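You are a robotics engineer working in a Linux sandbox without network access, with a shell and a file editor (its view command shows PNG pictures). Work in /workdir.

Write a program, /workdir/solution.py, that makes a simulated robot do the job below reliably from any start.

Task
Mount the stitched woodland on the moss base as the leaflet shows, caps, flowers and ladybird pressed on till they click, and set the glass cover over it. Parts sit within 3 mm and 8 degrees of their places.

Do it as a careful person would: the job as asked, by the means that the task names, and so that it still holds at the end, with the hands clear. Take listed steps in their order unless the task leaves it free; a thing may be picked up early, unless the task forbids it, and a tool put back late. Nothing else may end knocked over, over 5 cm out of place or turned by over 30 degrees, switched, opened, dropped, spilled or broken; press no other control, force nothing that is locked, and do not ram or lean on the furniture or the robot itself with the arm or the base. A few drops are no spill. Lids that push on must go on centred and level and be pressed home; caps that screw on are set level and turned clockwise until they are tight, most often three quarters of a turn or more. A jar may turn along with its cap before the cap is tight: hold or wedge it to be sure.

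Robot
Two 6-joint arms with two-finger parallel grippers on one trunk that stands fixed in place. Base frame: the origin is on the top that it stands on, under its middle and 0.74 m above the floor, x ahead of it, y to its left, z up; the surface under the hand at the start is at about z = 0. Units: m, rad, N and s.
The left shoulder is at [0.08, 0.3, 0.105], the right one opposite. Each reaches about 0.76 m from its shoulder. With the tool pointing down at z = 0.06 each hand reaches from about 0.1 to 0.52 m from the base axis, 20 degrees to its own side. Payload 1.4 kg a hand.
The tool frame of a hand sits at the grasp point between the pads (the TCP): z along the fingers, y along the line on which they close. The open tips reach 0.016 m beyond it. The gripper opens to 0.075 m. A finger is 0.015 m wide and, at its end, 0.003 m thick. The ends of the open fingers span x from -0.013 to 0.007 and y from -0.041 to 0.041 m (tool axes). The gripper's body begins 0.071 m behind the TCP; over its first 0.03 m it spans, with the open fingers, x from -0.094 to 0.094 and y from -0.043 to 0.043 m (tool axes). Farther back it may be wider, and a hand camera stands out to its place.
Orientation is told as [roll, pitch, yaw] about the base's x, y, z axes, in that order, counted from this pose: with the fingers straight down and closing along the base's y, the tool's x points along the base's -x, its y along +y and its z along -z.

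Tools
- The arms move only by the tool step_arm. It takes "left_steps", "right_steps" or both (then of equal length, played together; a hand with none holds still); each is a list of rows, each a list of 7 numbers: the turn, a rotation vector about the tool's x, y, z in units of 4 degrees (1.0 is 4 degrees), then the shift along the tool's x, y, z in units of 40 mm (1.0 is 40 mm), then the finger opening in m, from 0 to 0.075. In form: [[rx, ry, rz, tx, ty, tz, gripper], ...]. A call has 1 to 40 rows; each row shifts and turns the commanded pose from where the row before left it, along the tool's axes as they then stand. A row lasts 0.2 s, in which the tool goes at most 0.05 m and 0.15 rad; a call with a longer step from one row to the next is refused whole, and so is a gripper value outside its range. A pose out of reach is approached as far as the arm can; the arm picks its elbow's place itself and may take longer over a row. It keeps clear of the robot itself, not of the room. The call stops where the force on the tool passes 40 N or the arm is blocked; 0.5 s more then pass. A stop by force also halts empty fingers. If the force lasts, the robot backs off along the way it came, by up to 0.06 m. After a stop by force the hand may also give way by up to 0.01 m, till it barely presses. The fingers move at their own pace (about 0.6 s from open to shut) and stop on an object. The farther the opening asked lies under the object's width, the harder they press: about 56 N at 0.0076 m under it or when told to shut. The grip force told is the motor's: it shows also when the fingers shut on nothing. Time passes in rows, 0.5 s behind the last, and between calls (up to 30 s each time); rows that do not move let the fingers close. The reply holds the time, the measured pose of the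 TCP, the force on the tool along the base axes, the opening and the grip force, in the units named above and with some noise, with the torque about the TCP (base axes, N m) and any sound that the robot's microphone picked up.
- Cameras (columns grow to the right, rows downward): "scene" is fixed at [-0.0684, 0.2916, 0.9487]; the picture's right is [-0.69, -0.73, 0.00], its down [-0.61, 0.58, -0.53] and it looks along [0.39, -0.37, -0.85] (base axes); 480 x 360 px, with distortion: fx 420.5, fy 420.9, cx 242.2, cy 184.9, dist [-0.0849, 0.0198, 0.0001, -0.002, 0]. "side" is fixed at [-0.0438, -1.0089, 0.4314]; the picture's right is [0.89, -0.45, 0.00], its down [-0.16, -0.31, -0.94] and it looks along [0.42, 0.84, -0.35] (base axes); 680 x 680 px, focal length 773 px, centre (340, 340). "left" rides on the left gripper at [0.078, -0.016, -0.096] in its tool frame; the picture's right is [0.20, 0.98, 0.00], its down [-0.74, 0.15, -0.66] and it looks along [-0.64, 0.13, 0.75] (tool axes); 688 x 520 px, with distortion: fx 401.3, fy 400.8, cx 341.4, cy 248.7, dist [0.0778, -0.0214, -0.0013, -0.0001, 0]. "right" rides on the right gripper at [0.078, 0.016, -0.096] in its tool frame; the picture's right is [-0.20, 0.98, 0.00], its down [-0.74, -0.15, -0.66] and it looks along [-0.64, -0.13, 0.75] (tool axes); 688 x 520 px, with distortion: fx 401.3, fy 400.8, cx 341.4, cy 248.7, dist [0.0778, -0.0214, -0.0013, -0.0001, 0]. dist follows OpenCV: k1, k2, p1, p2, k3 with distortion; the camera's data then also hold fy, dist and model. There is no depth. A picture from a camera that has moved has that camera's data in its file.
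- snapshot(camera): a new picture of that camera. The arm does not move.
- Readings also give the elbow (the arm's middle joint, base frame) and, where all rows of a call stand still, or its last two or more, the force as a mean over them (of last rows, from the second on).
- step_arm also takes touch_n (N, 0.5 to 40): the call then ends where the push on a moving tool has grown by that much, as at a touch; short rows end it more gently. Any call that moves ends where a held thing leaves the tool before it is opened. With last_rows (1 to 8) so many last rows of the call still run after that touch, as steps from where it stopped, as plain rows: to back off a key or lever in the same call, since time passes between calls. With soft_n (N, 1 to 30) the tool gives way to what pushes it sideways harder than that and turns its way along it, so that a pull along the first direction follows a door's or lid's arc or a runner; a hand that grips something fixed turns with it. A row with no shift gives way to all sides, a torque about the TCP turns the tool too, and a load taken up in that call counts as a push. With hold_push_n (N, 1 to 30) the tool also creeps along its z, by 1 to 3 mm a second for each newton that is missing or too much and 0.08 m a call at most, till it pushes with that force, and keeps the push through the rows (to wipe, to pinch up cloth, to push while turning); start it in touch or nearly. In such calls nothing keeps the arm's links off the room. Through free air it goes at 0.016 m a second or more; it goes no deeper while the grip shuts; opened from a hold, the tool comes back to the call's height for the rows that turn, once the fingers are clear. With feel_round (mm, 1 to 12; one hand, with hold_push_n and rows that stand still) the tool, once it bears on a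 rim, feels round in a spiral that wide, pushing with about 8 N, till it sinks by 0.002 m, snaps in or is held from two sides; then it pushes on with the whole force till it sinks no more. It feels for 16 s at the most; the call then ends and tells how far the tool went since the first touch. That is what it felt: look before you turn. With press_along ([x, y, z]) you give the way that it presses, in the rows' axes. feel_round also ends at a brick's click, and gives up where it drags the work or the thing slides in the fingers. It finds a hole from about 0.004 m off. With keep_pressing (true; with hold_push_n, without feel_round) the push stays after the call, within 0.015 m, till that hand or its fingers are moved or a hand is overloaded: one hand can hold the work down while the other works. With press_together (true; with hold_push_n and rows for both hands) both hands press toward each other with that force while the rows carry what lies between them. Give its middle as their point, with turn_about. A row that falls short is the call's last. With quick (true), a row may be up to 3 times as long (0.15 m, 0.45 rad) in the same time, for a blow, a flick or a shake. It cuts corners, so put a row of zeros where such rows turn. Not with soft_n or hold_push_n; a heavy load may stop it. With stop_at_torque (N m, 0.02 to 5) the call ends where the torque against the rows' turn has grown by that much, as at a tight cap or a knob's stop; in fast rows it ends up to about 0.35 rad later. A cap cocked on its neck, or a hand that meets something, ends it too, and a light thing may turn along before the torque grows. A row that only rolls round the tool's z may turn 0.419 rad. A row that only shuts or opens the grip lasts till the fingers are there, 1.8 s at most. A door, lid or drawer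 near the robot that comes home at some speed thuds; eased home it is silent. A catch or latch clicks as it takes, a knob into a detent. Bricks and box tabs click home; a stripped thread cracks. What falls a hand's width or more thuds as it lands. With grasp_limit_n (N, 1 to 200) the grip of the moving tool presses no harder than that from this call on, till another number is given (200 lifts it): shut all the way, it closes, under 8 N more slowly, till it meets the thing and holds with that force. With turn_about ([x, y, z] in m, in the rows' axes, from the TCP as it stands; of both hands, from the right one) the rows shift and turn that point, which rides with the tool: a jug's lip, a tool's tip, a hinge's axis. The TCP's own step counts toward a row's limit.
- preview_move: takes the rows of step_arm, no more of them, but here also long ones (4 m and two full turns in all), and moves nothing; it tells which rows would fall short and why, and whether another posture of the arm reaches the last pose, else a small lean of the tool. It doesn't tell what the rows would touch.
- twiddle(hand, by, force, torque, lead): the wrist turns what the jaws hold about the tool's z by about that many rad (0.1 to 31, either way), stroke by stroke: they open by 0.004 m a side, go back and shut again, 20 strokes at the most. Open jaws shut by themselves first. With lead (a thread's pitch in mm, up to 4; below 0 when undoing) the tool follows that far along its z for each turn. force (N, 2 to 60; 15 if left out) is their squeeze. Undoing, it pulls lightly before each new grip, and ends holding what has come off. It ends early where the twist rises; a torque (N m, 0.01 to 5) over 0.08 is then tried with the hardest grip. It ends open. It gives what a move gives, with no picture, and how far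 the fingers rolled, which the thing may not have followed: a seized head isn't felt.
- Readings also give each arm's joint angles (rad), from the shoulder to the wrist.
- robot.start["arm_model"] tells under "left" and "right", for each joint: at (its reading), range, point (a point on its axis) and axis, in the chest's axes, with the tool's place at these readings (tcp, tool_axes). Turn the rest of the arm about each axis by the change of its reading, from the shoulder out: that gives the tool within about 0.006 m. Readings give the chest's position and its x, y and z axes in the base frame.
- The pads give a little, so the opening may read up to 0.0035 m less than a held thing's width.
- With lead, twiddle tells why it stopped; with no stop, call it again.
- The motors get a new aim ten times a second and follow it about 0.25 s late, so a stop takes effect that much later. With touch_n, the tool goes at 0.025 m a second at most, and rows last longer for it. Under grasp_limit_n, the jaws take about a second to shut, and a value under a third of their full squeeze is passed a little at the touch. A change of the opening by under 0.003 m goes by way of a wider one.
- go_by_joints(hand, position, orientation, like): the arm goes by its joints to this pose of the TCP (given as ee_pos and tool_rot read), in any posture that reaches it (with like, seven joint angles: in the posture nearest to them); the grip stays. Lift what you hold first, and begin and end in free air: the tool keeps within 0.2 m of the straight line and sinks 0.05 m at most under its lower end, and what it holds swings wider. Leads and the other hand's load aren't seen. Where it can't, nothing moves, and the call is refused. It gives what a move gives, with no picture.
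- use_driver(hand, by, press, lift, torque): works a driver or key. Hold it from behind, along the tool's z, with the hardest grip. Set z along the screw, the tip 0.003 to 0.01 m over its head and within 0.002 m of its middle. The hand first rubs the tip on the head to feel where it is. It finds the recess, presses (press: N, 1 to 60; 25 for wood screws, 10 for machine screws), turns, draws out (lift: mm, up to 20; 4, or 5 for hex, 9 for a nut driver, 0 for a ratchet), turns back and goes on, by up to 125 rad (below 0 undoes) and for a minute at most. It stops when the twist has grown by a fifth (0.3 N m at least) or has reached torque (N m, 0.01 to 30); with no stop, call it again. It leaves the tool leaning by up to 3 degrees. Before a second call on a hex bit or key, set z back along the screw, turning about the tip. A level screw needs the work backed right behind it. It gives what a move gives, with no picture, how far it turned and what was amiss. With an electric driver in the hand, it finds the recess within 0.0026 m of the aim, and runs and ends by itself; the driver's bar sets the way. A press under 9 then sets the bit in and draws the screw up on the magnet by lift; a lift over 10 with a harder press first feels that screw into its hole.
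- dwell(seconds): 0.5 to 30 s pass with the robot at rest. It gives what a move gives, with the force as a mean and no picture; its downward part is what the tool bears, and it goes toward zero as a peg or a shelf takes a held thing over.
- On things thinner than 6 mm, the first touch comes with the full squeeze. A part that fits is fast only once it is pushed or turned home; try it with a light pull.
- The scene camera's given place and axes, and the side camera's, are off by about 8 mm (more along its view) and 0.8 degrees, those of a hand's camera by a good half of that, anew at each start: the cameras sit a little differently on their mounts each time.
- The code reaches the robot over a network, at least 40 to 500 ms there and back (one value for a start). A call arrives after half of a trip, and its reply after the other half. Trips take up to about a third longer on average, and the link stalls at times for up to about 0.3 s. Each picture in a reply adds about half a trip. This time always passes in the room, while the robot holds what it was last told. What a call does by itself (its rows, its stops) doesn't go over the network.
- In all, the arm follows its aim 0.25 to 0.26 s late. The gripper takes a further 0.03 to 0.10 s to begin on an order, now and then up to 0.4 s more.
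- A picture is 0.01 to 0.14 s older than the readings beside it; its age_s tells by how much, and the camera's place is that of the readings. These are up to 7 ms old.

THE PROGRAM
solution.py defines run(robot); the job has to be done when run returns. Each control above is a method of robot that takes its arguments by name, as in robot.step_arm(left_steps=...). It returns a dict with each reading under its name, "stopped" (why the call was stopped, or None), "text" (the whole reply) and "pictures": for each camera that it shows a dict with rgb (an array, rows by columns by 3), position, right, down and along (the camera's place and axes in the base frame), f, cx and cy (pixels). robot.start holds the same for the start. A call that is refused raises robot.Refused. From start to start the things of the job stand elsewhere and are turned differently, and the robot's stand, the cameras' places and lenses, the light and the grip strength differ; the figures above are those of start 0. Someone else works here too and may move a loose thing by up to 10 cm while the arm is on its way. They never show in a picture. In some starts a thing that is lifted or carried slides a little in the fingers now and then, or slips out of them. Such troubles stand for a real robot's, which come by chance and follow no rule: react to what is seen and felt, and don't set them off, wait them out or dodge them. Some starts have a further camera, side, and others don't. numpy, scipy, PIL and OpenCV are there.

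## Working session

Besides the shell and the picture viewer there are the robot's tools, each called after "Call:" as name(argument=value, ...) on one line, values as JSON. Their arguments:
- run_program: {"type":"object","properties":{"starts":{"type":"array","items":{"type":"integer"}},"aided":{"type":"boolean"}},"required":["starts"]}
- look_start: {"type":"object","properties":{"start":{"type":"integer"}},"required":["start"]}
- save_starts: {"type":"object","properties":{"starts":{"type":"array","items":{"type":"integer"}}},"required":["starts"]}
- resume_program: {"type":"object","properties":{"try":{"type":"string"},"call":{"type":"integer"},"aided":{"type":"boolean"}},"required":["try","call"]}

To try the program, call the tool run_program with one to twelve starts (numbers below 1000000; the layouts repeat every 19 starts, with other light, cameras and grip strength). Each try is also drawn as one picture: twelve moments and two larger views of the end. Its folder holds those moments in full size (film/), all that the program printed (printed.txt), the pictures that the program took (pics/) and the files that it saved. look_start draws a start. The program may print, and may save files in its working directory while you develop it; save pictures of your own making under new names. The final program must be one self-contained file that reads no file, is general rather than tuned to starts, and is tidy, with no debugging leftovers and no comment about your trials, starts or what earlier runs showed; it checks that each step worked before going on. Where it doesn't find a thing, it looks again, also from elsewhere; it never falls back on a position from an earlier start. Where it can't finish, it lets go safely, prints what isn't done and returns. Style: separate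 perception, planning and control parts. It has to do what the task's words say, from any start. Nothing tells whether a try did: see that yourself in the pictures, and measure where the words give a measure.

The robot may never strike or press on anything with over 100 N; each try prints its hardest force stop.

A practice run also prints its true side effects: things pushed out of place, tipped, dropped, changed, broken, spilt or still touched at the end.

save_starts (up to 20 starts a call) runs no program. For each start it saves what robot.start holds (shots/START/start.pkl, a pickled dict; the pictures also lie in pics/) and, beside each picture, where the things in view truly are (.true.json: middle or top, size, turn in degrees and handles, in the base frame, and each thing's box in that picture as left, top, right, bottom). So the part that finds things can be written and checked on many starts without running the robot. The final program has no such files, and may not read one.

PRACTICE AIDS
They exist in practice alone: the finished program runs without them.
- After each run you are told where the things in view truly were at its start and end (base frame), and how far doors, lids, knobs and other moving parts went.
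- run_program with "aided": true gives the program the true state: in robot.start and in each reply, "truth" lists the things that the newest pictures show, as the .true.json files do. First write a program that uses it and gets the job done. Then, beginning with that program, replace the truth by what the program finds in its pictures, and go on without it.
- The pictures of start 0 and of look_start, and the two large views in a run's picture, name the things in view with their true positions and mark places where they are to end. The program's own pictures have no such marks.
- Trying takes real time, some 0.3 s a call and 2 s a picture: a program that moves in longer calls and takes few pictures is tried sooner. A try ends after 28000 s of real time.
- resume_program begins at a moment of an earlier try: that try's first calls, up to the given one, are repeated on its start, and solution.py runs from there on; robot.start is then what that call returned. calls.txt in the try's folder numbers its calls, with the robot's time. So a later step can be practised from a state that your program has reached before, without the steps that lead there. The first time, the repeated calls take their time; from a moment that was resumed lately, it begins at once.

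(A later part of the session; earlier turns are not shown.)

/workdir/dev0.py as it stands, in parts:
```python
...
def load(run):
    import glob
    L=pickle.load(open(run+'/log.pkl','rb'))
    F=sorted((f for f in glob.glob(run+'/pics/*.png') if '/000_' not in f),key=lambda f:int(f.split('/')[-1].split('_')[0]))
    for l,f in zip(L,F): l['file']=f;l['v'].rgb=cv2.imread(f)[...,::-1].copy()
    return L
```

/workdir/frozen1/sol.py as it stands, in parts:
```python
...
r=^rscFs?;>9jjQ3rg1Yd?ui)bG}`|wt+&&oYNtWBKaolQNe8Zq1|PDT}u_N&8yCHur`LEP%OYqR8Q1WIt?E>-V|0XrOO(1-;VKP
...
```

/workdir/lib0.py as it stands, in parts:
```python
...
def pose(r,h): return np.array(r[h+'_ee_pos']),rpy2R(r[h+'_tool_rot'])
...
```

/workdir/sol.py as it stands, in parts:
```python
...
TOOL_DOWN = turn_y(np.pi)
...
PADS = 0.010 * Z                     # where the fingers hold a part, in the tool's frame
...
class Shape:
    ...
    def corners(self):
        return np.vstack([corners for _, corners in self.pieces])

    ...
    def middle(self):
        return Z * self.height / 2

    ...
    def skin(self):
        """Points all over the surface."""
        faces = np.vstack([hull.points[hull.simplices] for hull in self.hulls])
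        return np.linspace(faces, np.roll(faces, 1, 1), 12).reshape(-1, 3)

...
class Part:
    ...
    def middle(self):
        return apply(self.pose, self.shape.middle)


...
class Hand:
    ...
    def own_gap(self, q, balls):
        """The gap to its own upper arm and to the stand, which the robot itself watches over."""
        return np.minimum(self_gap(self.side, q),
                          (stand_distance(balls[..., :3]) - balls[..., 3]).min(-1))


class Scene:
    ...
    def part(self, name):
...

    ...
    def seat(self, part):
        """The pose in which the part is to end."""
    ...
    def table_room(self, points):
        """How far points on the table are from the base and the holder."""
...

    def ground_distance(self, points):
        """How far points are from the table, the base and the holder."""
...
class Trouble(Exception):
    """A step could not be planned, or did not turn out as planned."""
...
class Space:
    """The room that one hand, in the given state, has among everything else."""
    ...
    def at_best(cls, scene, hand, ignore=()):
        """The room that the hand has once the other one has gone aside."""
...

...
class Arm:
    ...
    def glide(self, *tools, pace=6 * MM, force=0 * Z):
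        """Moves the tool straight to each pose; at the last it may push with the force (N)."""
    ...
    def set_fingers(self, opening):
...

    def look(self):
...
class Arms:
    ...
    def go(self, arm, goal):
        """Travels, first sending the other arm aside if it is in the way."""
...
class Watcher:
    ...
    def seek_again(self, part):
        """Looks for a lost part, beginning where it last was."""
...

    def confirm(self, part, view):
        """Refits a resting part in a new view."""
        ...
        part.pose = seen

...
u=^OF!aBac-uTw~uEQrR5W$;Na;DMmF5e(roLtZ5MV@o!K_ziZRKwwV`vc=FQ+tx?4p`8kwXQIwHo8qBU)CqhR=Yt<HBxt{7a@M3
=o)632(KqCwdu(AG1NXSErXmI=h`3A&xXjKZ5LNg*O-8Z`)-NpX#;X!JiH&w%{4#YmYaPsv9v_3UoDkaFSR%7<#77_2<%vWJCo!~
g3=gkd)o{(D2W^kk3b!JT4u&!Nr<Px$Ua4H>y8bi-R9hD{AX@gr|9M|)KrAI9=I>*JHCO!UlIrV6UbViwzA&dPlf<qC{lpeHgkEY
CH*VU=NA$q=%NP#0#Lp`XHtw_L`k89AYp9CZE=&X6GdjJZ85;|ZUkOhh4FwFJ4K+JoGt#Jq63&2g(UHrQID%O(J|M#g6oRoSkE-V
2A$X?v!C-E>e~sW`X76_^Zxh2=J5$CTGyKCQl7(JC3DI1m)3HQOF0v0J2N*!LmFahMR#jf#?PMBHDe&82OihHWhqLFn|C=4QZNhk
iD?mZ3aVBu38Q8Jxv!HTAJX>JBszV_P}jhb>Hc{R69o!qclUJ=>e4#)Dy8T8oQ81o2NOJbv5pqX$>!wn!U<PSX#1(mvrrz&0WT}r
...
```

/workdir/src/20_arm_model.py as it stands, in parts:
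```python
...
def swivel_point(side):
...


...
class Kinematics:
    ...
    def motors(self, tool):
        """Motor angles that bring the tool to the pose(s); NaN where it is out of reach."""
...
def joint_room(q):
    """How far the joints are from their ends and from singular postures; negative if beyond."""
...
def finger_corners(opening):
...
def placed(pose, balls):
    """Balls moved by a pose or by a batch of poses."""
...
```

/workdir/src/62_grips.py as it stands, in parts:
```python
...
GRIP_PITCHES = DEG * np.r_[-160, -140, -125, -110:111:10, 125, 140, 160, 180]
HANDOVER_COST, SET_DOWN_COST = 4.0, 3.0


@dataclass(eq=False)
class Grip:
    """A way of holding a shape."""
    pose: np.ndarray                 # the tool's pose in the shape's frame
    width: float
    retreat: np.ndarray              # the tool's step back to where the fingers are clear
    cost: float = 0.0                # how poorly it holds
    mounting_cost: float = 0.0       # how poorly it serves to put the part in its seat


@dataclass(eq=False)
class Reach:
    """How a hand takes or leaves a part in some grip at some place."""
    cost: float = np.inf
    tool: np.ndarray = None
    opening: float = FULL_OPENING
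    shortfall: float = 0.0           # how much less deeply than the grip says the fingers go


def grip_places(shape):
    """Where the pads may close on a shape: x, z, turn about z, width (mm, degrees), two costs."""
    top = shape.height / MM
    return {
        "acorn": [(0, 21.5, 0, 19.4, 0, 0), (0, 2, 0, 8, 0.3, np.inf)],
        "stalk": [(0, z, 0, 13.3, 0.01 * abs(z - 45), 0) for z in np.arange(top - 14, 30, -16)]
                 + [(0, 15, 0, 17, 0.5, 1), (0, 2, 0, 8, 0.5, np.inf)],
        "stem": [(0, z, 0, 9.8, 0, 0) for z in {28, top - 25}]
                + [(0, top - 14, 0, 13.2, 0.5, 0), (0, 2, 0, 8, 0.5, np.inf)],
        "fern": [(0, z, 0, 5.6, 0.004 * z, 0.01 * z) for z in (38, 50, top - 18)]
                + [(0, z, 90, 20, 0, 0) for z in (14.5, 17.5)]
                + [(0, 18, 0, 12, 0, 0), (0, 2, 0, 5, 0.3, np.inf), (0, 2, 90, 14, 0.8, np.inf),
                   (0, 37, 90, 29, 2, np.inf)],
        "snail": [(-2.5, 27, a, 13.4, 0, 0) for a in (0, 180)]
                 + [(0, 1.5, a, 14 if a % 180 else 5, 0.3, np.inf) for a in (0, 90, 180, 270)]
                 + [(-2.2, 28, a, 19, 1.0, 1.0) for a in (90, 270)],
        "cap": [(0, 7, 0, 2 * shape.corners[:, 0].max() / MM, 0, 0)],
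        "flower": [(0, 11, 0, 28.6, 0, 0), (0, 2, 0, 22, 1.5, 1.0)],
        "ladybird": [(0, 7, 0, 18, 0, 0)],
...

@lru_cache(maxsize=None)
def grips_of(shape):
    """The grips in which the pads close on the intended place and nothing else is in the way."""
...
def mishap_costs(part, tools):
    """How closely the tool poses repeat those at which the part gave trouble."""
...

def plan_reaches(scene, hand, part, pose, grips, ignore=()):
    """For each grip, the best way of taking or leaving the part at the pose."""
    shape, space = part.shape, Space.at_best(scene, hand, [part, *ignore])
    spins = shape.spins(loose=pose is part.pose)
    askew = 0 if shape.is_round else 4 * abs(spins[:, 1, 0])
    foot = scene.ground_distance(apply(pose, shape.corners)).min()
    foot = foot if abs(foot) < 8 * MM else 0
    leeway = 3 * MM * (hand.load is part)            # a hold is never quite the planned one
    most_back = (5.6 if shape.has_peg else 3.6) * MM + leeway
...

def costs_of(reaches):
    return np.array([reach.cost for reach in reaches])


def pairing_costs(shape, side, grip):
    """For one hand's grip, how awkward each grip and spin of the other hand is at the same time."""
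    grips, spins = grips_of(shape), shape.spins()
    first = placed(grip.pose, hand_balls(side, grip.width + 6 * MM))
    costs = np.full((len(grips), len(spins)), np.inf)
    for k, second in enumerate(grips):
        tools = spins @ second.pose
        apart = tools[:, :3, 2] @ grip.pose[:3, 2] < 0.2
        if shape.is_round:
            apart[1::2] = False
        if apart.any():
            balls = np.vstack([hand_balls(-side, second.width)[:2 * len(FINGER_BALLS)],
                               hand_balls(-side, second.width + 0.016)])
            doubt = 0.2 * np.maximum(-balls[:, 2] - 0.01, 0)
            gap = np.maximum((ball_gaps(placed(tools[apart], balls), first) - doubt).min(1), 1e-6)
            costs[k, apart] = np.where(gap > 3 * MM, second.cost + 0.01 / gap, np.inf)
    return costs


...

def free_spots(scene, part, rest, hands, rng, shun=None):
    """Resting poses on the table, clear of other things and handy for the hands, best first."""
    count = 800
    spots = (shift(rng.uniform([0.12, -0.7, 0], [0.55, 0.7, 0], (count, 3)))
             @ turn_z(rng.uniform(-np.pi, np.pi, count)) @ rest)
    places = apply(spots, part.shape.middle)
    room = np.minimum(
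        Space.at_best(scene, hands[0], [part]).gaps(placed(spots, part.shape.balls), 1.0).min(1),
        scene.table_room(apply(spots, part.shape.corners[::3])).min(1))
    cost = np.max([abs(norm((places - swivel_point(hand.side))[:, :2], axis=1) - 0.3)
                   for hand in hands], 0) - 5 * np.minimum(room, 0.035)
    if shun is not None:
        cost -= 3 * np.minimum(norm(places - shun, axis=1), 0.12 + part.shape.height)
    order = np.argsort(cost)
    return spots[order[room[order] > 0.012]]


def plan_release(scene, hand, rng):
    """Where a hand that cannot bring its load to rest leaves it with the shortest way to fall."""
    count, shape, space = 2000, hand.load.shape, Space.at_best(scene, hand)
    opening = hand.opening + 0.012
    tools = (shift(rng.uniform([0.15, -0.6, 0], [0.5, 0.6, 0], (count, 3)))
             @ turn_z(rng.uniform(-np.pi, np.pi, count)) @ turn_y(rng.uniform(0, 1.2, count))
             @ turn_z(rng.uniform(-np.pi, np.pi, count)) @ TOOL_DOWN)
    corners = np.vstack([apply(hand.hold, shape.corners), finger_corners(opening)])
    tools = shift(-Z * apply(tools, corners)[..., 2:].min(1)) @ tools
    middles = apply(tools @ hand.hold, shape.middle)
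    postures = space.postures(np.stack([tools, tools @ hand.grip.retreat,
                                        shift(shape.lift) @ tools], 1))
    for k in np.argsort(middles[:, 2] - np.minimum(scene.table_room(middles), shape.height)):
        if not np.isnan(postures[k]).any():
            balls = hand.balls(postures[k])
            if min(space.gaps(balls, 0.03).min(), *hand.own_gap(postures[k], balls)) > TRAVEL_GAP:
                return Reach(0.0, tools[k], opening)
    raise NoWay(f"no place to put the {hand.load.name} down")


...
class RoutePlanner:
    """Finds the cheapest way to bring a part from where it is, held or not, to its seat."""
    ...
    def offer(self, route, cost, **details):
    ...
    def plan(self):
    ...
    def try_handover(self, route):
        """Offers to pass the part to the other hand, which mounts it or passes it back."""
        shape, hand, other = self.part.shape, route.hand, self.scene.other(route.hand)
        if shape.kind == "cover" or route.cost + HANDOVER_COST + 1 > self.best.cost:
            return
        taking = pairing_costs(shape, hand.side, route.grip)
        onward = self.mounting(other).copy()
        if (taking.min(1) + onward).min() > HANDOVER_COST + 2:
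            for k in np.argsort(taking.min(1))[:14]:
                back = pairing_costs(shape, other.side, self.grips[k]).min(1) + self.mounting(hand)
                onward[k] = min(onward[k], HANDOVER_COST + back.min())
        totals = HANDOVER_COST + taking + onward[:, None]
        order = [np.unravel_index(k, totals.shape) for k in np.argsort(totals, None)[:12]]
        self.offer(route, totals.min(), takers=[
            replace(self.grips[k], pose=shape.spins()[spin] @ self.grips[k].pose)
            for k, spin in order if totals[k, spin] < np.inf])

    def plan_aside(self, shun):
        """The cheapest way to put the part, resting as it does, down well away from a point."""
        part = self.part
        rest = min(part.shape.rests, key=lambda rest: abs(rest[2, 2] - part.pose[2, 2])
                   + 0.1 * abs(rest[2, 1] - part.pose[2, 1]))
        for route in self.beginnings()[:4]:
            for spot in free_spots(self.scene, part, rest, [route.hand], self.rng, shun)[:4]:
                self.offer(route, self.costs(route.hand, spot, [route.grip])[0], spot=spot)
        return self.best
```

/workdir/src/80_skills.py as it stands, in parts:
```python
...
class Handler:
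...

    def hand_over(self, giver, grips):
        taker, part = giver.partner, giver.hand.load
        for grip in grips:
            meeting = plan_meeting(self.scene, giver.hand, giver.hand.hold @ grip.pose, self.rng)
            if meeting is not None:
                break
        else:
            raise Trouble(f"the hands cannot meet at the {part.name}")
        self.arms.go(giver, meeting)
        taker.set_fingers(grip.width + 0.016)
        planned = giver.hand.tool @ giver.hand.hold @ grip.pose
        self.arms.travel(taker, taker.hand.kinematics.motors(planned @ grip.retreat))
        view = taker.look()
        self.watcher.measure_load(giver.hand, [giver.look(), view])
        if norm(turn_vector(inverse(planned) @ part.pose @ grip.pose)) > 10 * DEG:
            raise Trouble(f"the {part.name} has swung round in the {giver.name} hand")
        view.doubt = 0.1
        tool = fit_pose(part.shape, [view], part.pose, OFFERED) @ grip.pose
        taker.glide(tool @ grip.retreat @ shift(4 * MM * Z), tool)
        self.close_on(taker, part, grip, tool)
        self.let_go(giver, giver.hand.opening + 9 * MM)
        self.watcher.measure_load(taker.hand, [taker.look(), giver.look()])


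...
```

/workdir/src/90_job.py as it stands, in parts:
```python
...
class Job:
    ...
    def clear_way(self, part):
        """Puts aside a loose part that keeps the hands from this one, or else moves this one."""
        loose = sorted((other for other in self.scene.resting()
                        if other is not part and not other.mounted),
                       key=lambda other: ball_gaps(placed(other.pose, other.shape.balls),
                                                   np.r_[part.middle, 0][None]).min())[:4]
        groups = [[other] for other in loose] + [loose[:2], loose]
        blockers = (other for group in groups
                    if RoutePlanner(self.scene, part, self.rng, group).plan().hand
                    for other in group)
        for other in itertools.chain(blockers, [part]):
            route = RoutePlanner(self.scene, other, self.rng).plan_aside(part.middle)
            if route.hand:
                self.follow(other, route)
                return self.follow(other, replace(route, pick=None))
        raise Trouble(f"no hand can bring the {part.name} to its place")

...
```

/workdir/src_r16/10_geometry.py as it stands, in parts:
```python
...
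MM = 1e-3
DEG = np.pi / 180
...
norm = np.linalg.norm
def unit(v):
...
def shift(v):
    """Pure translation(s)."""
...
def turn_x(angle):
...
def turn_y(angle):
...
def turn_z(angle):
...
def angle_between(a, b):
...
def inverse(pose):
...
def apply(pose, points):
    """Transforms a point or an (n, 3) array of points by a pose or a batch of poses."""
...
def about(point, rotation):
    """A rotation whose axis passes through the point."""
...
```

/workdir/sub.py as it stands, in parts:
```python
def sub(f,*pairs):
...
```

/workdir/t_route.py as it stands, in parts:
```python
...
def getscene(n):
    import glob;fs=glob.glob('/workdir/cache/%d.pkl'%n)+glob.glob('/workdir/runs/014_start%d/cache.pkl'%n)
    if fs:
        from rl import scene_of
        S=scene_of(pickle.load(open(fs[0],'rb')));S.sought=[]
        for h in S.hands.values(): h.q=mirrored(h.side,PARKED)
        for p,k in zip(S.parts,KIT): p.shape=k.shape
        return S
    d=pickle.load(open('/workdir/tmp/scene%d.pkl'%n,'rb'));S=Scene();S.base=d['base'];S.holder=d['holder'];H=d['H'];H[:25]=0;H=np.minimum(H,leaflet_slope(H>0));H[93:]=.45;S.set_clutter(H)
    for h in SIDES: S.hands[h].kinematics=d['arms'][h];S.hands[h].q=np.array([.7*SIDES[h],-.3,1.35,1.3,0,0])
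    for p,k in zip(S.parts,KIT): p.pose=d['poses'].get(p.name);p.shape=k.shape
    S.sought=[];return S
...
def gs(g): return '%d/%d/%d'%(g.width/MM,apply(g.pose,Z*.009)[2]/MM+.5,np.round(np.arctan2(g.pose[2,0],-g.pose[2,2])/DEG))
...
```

```bash
cd /workdir && cat src/10_geometry.py | grep -A3 "^def " | grep -v "^--" | grep "def\|\"\"\"" ; cat > tmp/e.py <<'EOF'
import sys;sys.path.insert(0,'/workdir')
from sub import sub
sub('62_grips.py',('def plan_reaches(','def costs_of','''def grip_variants(shape, grips, is_loose):
    """For each grip, the tool poses in the shape's frame that lead to it; and how askew these are.

    A loose part turns to suit the fingers as they close.
    """
    spins = shape.spins(is_loose)
    leans = DEG * np.array([0, -10, 10, -20, 20] if is_loose and shape.has_peg else [0])
    tools = (spins[:, None] @ np.array([grip.pose for grip in grips])[:, None, None]
             @ about(PADS, turn_x(leans)))
    askew = 4 * abs(spins[:, 1, :1]) * (not shape.is_round) + 7 * abs(leans)
    return tools.reshape(len(grips), -1, 4, 4), askew.ravel()


def cramp_costs(space, postures, width, ground_slack, leeway):
    """How cramped the hand, opened round that width, is on each row of postures."""
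    balls = replace(space.hand, load=None, opening=width + 7 * MM).balls(postures)
    doubt = 0.04 * (norm(balls[..., :3] - balls[..., :1, :3], axis=-1) - width).clip(0)
    gaps = (space.gaps(balls, ground_slack) - doubt).min((1, 2)) + leeway
    folded = np.maximum(1 - space.hand.own_gap(postures, balls).min(1) / 0.02, 0)
    costs = 4 * MM / np.maximum(gaps, MM) + 4 * folded ** 2
    return np.where((gaps > MM) & (folded < 1.7), costs, np.inf), gaps


def plan_reaches(scene, hand, part, pose, grips, ignore=()):
    """For each grip, the best way of taking or leaving the part at the pose."""
    shape, space = part.shape, Space.at_best(scene, hand, [part, *ignore])
    foot = scene.ground_distance(apply(pose, shape.corners)).min()
    tools, askew = grip_variants(shape, grips, pose is part.pose and abs(foot) < 8 * MM)
    foot = foot if abs(foot) < 8 * MM else 0
    leeway = 3 * MM * (hand.load is part)            # a hold is never quite the planned one
    most_back = (5.6 if shape.has_peg else 3.6) * MM + leeway

    reaches = []
    for grip, some in zip(grips, pose @ tools):
        # Finger tips that would meet the ground take the part less deeply.
        heights = scene.ground_distance(apply(some, finger_corners(grip.width + 8 * MM)))
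        backs = np.maximum(foot - heights.min(1), 0) / np.maximum(-some[:, 2, 2], 0.1)
        some = some @ shift(-Z * backs[:, None])
        costs = (grip.cost + askew + 0.8 * angle_between(some[:, :3, 2], -Z) ** 2
                 + 2 * (backs / most_back) ** 2 + mishap_costs(part, some))
        order = np.argsort(costs)
        order = order[(backs[order] < most_back) & (some[order, 2, 2] < 0.1)]
        best = Reach()
        for batch in np.split(order, range(24, len(order), 24)):
            if not len(batch) or costs[batch[0]] > best.cost:
                break
            stages = [some[batch] @ shift(share * grip.retreat[:3, 3]) for share in (0, 0.5, 1)]
            postures = space.postures(np.stack(stages + [shift(shape.lift) @ some[batch]], 1))
            room = joint_room(postures).min(1)
            batch, postures, room = batch[room > 0], postures[room > 0], room[room > 0]
            cramps, gaps = cramp_costs(space, postures, grip.width, 4 * MM - foot, leeway)
            for k, total, gap in zip(batch, costs[batch] + cramps + 0.08 / room, gaps):
                if total < best.cost:
                    best = Reach(total, some[k], grip.width + 6 * MM + min(gap, 0.012), backs[k])
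        reaches.append(best)
    return reaches


'''),
('def pairing_costs(','@lru_cache(maxsize=None)\ndef pairing_costs('),
('''            for k in np.argsort(taking.min(1))[:14]:''','''            for k in np.flatnonzero(taking.min(1) < np.inf):'''),
('def free_spots(','def plan_release','''def rate_spots(scene, part, spots, hands):
    """For resting poses on the table, how unhandy they are for the hands, and their free room."""
    places = apply(spots, part.shape.middle)
    room = np.minimum(
        Space.at_best(scene, hands[0], [part]).gaps(placed(spots, part.shape.balls), 1.0).min(1),
        scene.table_room(apply(spots, part.shape.corners[::3])).min(1))
    costs = np.max([abs(norm((places - swivel_point(hand.side))[:, :2], axis=1) - 0.3)
                    for hand in hands], 0)
    return costs - 5 * np.minimum(room, 0.035), room


def free_spots(scene, part, rest, hands, rng, shun=None):
    """Resting poses on the table, clear of other things and handy for the hands, best first."""
    count = 800
    spots = (shift(rng.uniform([0.12, -0.7, 0], [0.55, 0.7, 0], (count, 3)))
             @ turn_z(rng.uniform(-np.pi, np.pi, count)) @ rest)
    costs, room = rate_spots(scene, part, spots, hands)
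    if shun is not None:
        costs -= 3 * np.minimum(norm(apply(spots, part.shape.middle) - shun, axis=1),
                                0.12 + part.shape.height)
    order = np.argsort(costs)
    return spots[order[room[order] > 0.012]]


def plan_pushes(scene, hand, part, rng):
    """Ways for the finger tips to slide a part to a handier place: cost, reach, step on the table."""
    count, shape = 2000, part.shape
    frames = shift(part.middle * [1, 1, 0]) @ turn_z(rng.uniform(-np.pi, np.pi, count))
    steps = frames[:, :3, 0] * rng.uniform(0.02, 0.1, (count, 1))
    local = apply(inverse(frames) @ part.pose, shape.skin[::5])
    openings = np.clip(np.ptp(local[..., 1], axis=1) / 2, 8 * MM, 0.03)
    rear = np.where(abs(local[..., 1]) < openings[:, None] / 2, local[..., 0], 0).min(1)[:, None]
    touches = (frames @ shift(X * rear + 3 * MM * Z) @ turn_z(np.pi * rng.integers(2, size=count))
               @ turn_y(rng.uniform(-0.8, 0.8, count)) @ turn_x(rng.uniform(-0.1, 0.1, count))
               @ TOOL_DOWN @ shift(-16 * MM * Z))
    starts = shift(-unit(steps) * rng.uniform(0.01, 0.04, (count, 1))) @ touches
    before, during = Space.at_best(scene, hand), Space.at_best(scene, hand, [part])
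    postures = before.postures(np.stack([shift(0.04 * Z) @ starts, starts,
                                         shift(steps / 2) @ touches, shift(steps) @ touches], 1))
    valid = np.flatnonzero(joint_room(postures).min(1) > 0)
    present, room = rate_spots(scene, part, part.pose[None], [hand])
    costs = rate_spots(scene, part, shift(steps[valid]) @ part.pose, [hand])[0] - present
    for cost, k in sorted(zip(costs, valid)):
        way = shift(np.linspace(0, steps[k], 6)[1:]) @ part.pose
        if cost < 0 and rate_spots(scene, part, way, [hand])[1].min() > min(room[0], 5 * MM) and all(
                cramp_costs(space, some[None], openings[k] - 7 * MM, 6 * MM, 0)[0] < np.inf
                for space, some in ((before, postures[k, :2]), (during, postures[k, 2:]))):
            yield cost, Reach(cost, starts[k], openings[k]), (shift(steps[k]) @ touches[k] - starts[k])[:3, 3]


'''))
EOF
python3 tmp/e.py && python3 build.py && timeout 550 python3 t_route.py $(seq 0 18)
```

```text
def unit(v):
def wrap(angle):
def shift(v):
    """Pure translation(s)."""
def _axis_turn(i, j, angle):
def turn_x(angle):
def turn_y(angle):
def turn_z(angle):
def turn(vector):
    """Pure rotation from a rotation vector."""
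def turn_vector(pose):
def turn_onto(a, b):
    """The shortest rotation that takes direction a to direction b."""
def angle_between(a, b):
def inverse(pose):
def apply(pose, points):
    """Transforms a point or an (n, 3) array of points by a pose or a batch of poses."""
def about(point, rotation):
    """A rotation whose axis passes through the point."""
def heading(pose):
def least_squares(residuals, start, rounds=8, step=1e-4):
    """Damped Gauss-Newton with numeric derivatives, for unknowns scaled to about one."""
def soften(residual, scale):
    """Reshapes residuals so that their squares follow a Cauchy loss, which discounts outliers."""
0: tall fern l hand 29/37/-70 15.7; short fern l hand 20/15/100 7.5; cpu 16
1: outer acorn l  19/22/40 6.4; short stalk l hand 13/31/-125 13.4; short fern l hand 14/2/80 14.7; cpu 15
2: tall fern l hand 20/15/-100 14.8; 
  short fern INF [inf inf 0.9 inf] [ 0.47 -0.06  0.  ] alone inf; 
  yellow cap INF [inf inf 0.6 1.1] [ 0.47 -0.24  0.01] alone inf; brown cap r set 42/9/-20 6.6; ladybird r set 18/9/30 10.1; cpu 20
3: snail l  19/28/10 6.6; tall fern l hand 14/2/80 9.8; short fern l hand 20/15/110 7.7; ladybird l  18/9/20 4.1; cpu 12
4: tall fern r hand 29/37/-100 10.3; short fern l hand 20/15/-100 7.7; ladybird l  18/9/-20 6.5; cpu 13
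5: tall fern l hand 20/15/-110 11.8; short fern l hand 14/2/80 13.2; blue flower l hand 28/9/180 6.9; ladybird r  18/9/20 4.5; cpu 14
6: snail l hand 14/2/80 7.6; tall fern l hand 20/15/-100 7.7; short fern l hand 20/15/-100 7.9; 
  red cap INF [inf inf 0.6 0.5] [ 0.14 -0.32  0.01] alone 5.6; cpu 13
7: outer acorn l hand 8/2/80 10.2; snail l hand 14/1/100 17.1; tall fern l hand 20/15/90 9.1; short fern l hand 29/37/80 10.5; white flower l  28/13/20 6.1; ladybird r  18/9/20 5.0; cpu 13
8: snail l  19/28/0 5.2; tall fern r hand 14/2/100 8.6; short fern l hand 14/2/90 9.0; blue flower l set 28/13/-20 5.8; ladybird r  18/9/20 4.5; cpu 12
9: snail l  19/28/10 5.2; short stalk l  13/31/-20 6.0; medium stalk l  13/35/20 6.7; tall fern l hand 20/15/100 8.3; short fern l hand 20/15/90 7.3; blue flower l set 28/13/-10 5.4; cpu 11
10: snail l  19/28/10 11.0; tall fern l hand 20/15/-100 8.2; short fern l hand 20/15/-110 8.2; short stem l  13/39/10 7.4; cpu 9
11: tall fern l hand 14/2/-140 18.0; short fern l hand 20/15/-100 12.9; cpu 10
12: inner acorn l  19/22/-50 8.4; outer acorn l hand 19/22/-110 13.2; snail l  13/27/-20 5.6; tall fern l hand 20/15/-100 12.8; short fern l hand 20/15/-100 14.7; blue flower l  28/13/20 4.1; cpu 9
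13: tall fern l hand 20/15/-100 12.9; short fern l hand 20/15/100 11.9; yellow cap l  34/9/-30 6.4; cpu 11
14: tall fern l hand 14/2/100 15.1; short fern l hand 20/15/-110 7.9; cpu 14
15: tall fern l hand 20/14/80 14.9; 
  short fern INF [inf inf 0.7 0.7] [0.58 0.57 0.01] alone inf; cpu 13
16: inner acorn l  19/22/-30 4.1; outer acorn r hand 8/2/80 10.6; snail l hand 14/2/80 8.1; tall fern l hand 29/37/80 13.0; short fern l hand 14/2/80 9.4; blue flower l set 28/13/0 5.3; red cap r  52/9/10 12.6; cpu 16
17: snail l  13/27/-30 4.6; tall fern l hand 20/15/90 7.7; short fern l hand 20/15/100 7.2; ladybird r  18/9/30 4.2; cpu 11
18: outer acorn l  19/22/-20 5.6; tall fern l hand 20/18/60 14.3; short fern l hand 20/14/-125 13.5; cpu 11
```

```bash
cd /workdir && cat > tmp/e.py <<'EOF'
import sys;sys.path.insert(0,'/workdir')
from sub import sub
sub('62_grips.py',('def plan_pushes(','def plan_release','''@dataclass
class Push:
    """How the tips of open fingers slide a part over the table."""
    hand: Hand
    opening: float
    start: np.ndarray                # the tool's poses
    end: np.ndarray
    spot: np.ndarray                 # where the part should come to lie


def plan_pushes(scene, hand, part, rng):
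    """Pushes that bring the part to a handier place, best first."""
    count = 2000
    frames = shift(part.middle * [1, 1, 0]) @ turn_z(rng.uniform(-np.pi, np.pi, count))
    steps = frames[:, :3, 0] * rng.uniform(0.02, 0.1, (count, 1))
    ahead, aside, _ = np.moveaxis(apply(inverse(frames) @ part.pose, part.shape.skin[::7]), -1, 0)
    openings = np.clip(np.ptp(aside, axis=1) / 2, 8 * MM, 0.03)
    rears = np.min(ahead * (abs(aside) < openings[:, None] / 2), 1, keepdims=True)
    touches = (frames @ shift(X * rears + 3 * MM * Z) @ turn_z(np.pi * rng.integers(2, size=count))
               @ turn_y(rng.uniform(-0.8, 0.8, count)) @ turn_x(rng.uniform(-0.1, 0.1, count))
               @ TOOL_DOWN @ shift(-16 * MM * Z))
    starts = shift(-unit(steps) * rng.uniform(0.01, 0.04, (count, 1))) @ touches
    ends, spots = shift(steps) @ touches, shift(steps) @ part.pose
    before, during = Space.at_best(scene, hand), Space.at_best(scene, hand, [part])
    postures = before.postures(np.stack([shift(PUSH_LIFT) @ starts, starts, touches, ends], 1))
    valid = np.flatnonzero(joint_room(postures).min(1) > 0)
    costs, room = rate_spots(scene, part, np.array([part.pose, *spots[valid]]), [hand])
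    for cost, k in sorted(zip(costs[1:], valid)):
        cramps = [cramp_costs(space, some[None], openings[k] - 7 * MM, 6 * MM, 0)[0]
                  for space, some in ((before, postures[k, :2]), (during, postures[k, 2:]))]
        way = np.linspace(part.pose, spots[k], 6)
        if cost < costs[0] + 0.02 and np.max(cramps) < np.inf \\
                and rate_spots(scene, part, way, [hand])[1].min() >= min(room[0], 5 * MM):
            yield Push(hand, openings[k], starts[k], ends[k], spots[k])


'''),
('HANDOVER_COST, SET_DOWN_COST = 4.0, 3.0\n','HANDOVER_COST, SET_DOWN_COST = 4.0, 3.0\nPUSH_LIFT = 0.04 * Z\n'),
('''                self.offer(route, self.costs(route.hand, spot, [route.grip])[0], spot=spot)
        return self.best
''','''                self.offer(route, self.costs(route.hand, spot, [route.grip])[0], spot=spot)
        return self.best

    def plan_push(self):
        """The push after which the part is easiest to pick up; None if it cannot be pushed."""
        pushes = [push for hand in self.scene.hands.values() for push in
                  itertools.islice(plan_pushes(self.scene, hand, self.part, self.rng), 0, 18, 3)]
        return min(pushes, key=lambda push: self.costs(push.hand, push.spot, self.grips).min(),
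                   default=None)
'''))
sub('80_skills.py',('''    def hand_over(self''','''    def slide(self, part, push):
        """Pushes the part over the table, with the finger tips just touching that."""
        arm = self.arms.of[push.hand]
        way = (push.end - push.start)[:3, 3]
        arm.set_fingers(push.opening)
        self.arms.go(arm, push.hand.kinematics.motors(shift(PUSH_LIFT) @ push.start))
        self.watcher.confirm(part, arm.look())
        arm.glide(shift(-9 * MM * Z) @ push.start)
        rise = (push.hand.tool - push.start)[2, 3] + MM
        arm.glide(shift(Z * rise) @ push.start, shift(Z * rise) @ push.end)
        part.pose = push.spot
        arm.glide(shift(-0.012 * unit(way)) @ push.hand.tool,
                  shift(PUSH_LIFT - 0.012 * unit(way)) @ push.end)
        self.watcher.seek_again(part)

    def hand_over(self'''))
sub('90_job.py',('''        raise Trouble(f"no hand can bring the {part.name} to its place")''','''        push = RoutePlanner(self.scene, part, self.rng).plan_push()
        if push is None:
            raise Trouble(f"no hand can bring the {part.name} to its place")
        self.handler.slide(part, push)'''))
EOF
python3 tmp/e.py && python3 build.py && cat > t_push.py <<'EOF'
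from t_route import *
for a in sys.argv[1:]:
    n,nm=a.split(':');S=getscene(int(n));p=S.part(nm.replace('_',' '));rng=np.random.default_rng(0)
    for o in S.parts[:S.parts.index(p)]: o.pose=S.seat(o)
    for it in range(3):
        t=time.process_time();u=RoutePlanner(S,p,rng).plan_push()
        if u is None: print(a,'none');break
        print(a,u.hand.name,'open %.0f'%(u.opening/MM),'from',p.middle.round(3),'by',((u.spot-p.pose)[:2,3]/MM).round(),'tilt %.0f'%(angle_between(u.start[:3,2],-Z)/DEG),'cpu %.1f'%(time.process_time()-t),end=' ')
        p.pose=u.spot;r=RoutePlanner(S,p,rng).plan();print('-> %.1f'%r.cost,r.grip and gs(r.grip))
        if r.hand: break
EOF
timeout 300 python3 t_push.py 2:short_fern 2:yellow_cap 15:short_fern 11:tall_fern 6:red_cap 16:red_cap 10:snail 7:snail 14:tall_fern 0:tall_fern; grep -h -i -A8 leaflet shots/2/*.true.json shots/2/pics/*scene*.true.json 2>/dev/null| tr -d ' \n' | cut -c1-600; cat nn/chain3.log | tail -3
```

```text
2:short_fern left open 28 from [ 0.474 -0.056  0.004] by [  8. -31.] tilt 34 cpu 2.3 -> inf None
2:short_fern left open 30 from [ 0.482 -0.087  0.004] by [ -2. -39.] tilt 38 cpu 1.8 -> 21.0 20/18/-125
2:yellow_cap none
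15:short_fern left open 30 from [0.582 0.575 0.005] by [-16. -14.] tilt 44 cpu 0.3 -> inf None
15:short_fern left open 30 from [0.565 0.561 0.005] by [-50. -62.] tilt 40 cpu 0.5 -> 8.6 20/15/90
11:tall_fern none
6:red_cap right open 26 from [ 0.144 -0.322  0.014] by [-17.  11.] tilt 23 cpu 2.8 -> inf None
6:red_cap none
16:red_cap right open 26 from [ 0.15  -0.316  0.013] by [-17.  11.] tilt 23 cpu 2.6 -> inf None
16:red_cap none
10:snail left open 18 from [0.142 0.305 0.019] by [-12.  23.] tilt 15 cpu 2.5 -> 15.3 19/28/0
7:snail left open 18 from [0.185 0.331 0.005] by [-8. 75.] tilt 8 cpu 0.7 -> 10.8 14/2/90
14:tall_fern left open 30 from [0.076 0.155 0.002] by [ 55. -76.] tilt 23 cpu 2.4 -> 7.8 20/15/100
0:tall_fern left open 30 from [0.576 0.173 0.006] by [-41.  31.] tilt 38 cpu 1.0 -> 8.5 20/18/80
155 of 162
169 of 174
labelled
```

```bash
cd /workdir && (SOLDIR=/workdir/frozen3 OMP_NUM_THREADS=1 OPENBLAS_NUM_THREADS=1 true); ls shots/2 shots/2/pics 2>/dev/null | head -20; python3 - <<'EOF'
import json,glob
for f in glob.glob('/workdir/shots/2/**/*.true.json',recursive=True)[:4]:
    d=json.load(open(f));L=d if isinstance(d,list) else d.get('things',d)
    print(f,[ (t if isinstance(t,str) else t.get('name')) for t in L])
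EOF
ls -la nn/*.u8; python3 - <<'EOF'
import cv2,numpy as np
ims=[cv2.imread('/workdir/v/%s.png'%n) for n in ('lab17_0','lab17_10','lab16_5')]
print([i.shape for i in ims])
W=1400;ims=[cv2.resize(i,(W,i.shape[0]*W//i.shape[1]),interpolation=cv2.INTER_AREA)[:430] for i in ims]
cv2.imwrite('/workdir/v/a.png',np.vstack(ims))
EOF
```

```text
shots/2:
pics
start.pkl

shots/2/pics:
000_left.json
000_left.png
000_left.true.json
000_right.json
000_right.png
000_right.true.json
000_scene.json
000_scene.png
000_scene.true.json
000_side.json
000_side.png
000_side.true.json
/workdir/shots/2/pics/000_side.true.json ['moss base', 'stitched snail', 'stitched acorn', 'stitched acorn', 'tall fern', 'short fern', 'short toadstool stalk', 'medium toadstool stalk', 'tall toadstool stalk', 'short flower stem', 'tall flower stem', 'glass cover', 'toadstool cap', 'toadstool cap', 'toadstool cap', 'flower head']
/workdir/shots/2/pics/000_scene.true.json ['moss base', 'stitched snail', 'stitched acorn', 'stitched acorn', 'tall fern', 'short fern', 'short toadstool stalk', 'medium toadstool stalk', 'tall toadstool stalk', 'short flower stem', 'tall flower stem', 'glass cover', 'toadstool cap', 'toadstool cap', 'toadstool cap', 'flower head']
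/workdir/shots/2/pics/000_right.true.json ['moss base', 'stitched snail', 'stitched acorn', 'stitched acorn', 'tall fern', 'short fern', 'short toadstool stalk', 'medium toadstool stalk', 'tall toadstool stalk', 'short flower stem', 'tall flower stem', 'glass cover', 'toadstool cap', 'toadstool cap', 'toadstool cap', 'flower head']
/workdir/shots/2/pics/000_left.true.json ['moss base', 'stitched snail', 'stitched acorn', 'stitched acorn', 'tall fern', 'short fern', 'short toadstool stalk', 'medium toadstool stalk', 'tall toadstool stalk', 'short flower stem', 'tall flower stem', 'glass cover', 'toadstool cap', 'toadstool cap', 'toadstool cap', 'flower head']
-rw-r--r-- 1 agent agent  957365760 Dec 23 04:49 nn/real1.u8
-rw-r--r-- 1 agent agent  779916800 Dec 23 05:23 nn/real2.u8
-rw-r--r-- 1 agent agent  815692800 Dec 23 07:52 nn/real3.u8
-rw-r--r-- 1 agent agent  732692480 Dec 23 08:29 nn/real4.u8
-rw-r--r-- 1 agent agent 1465384960 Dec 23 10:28 nn/real5.u8
[(820, 1788, 3), (820, 1788, 3), (820, 1788, 3)]
```

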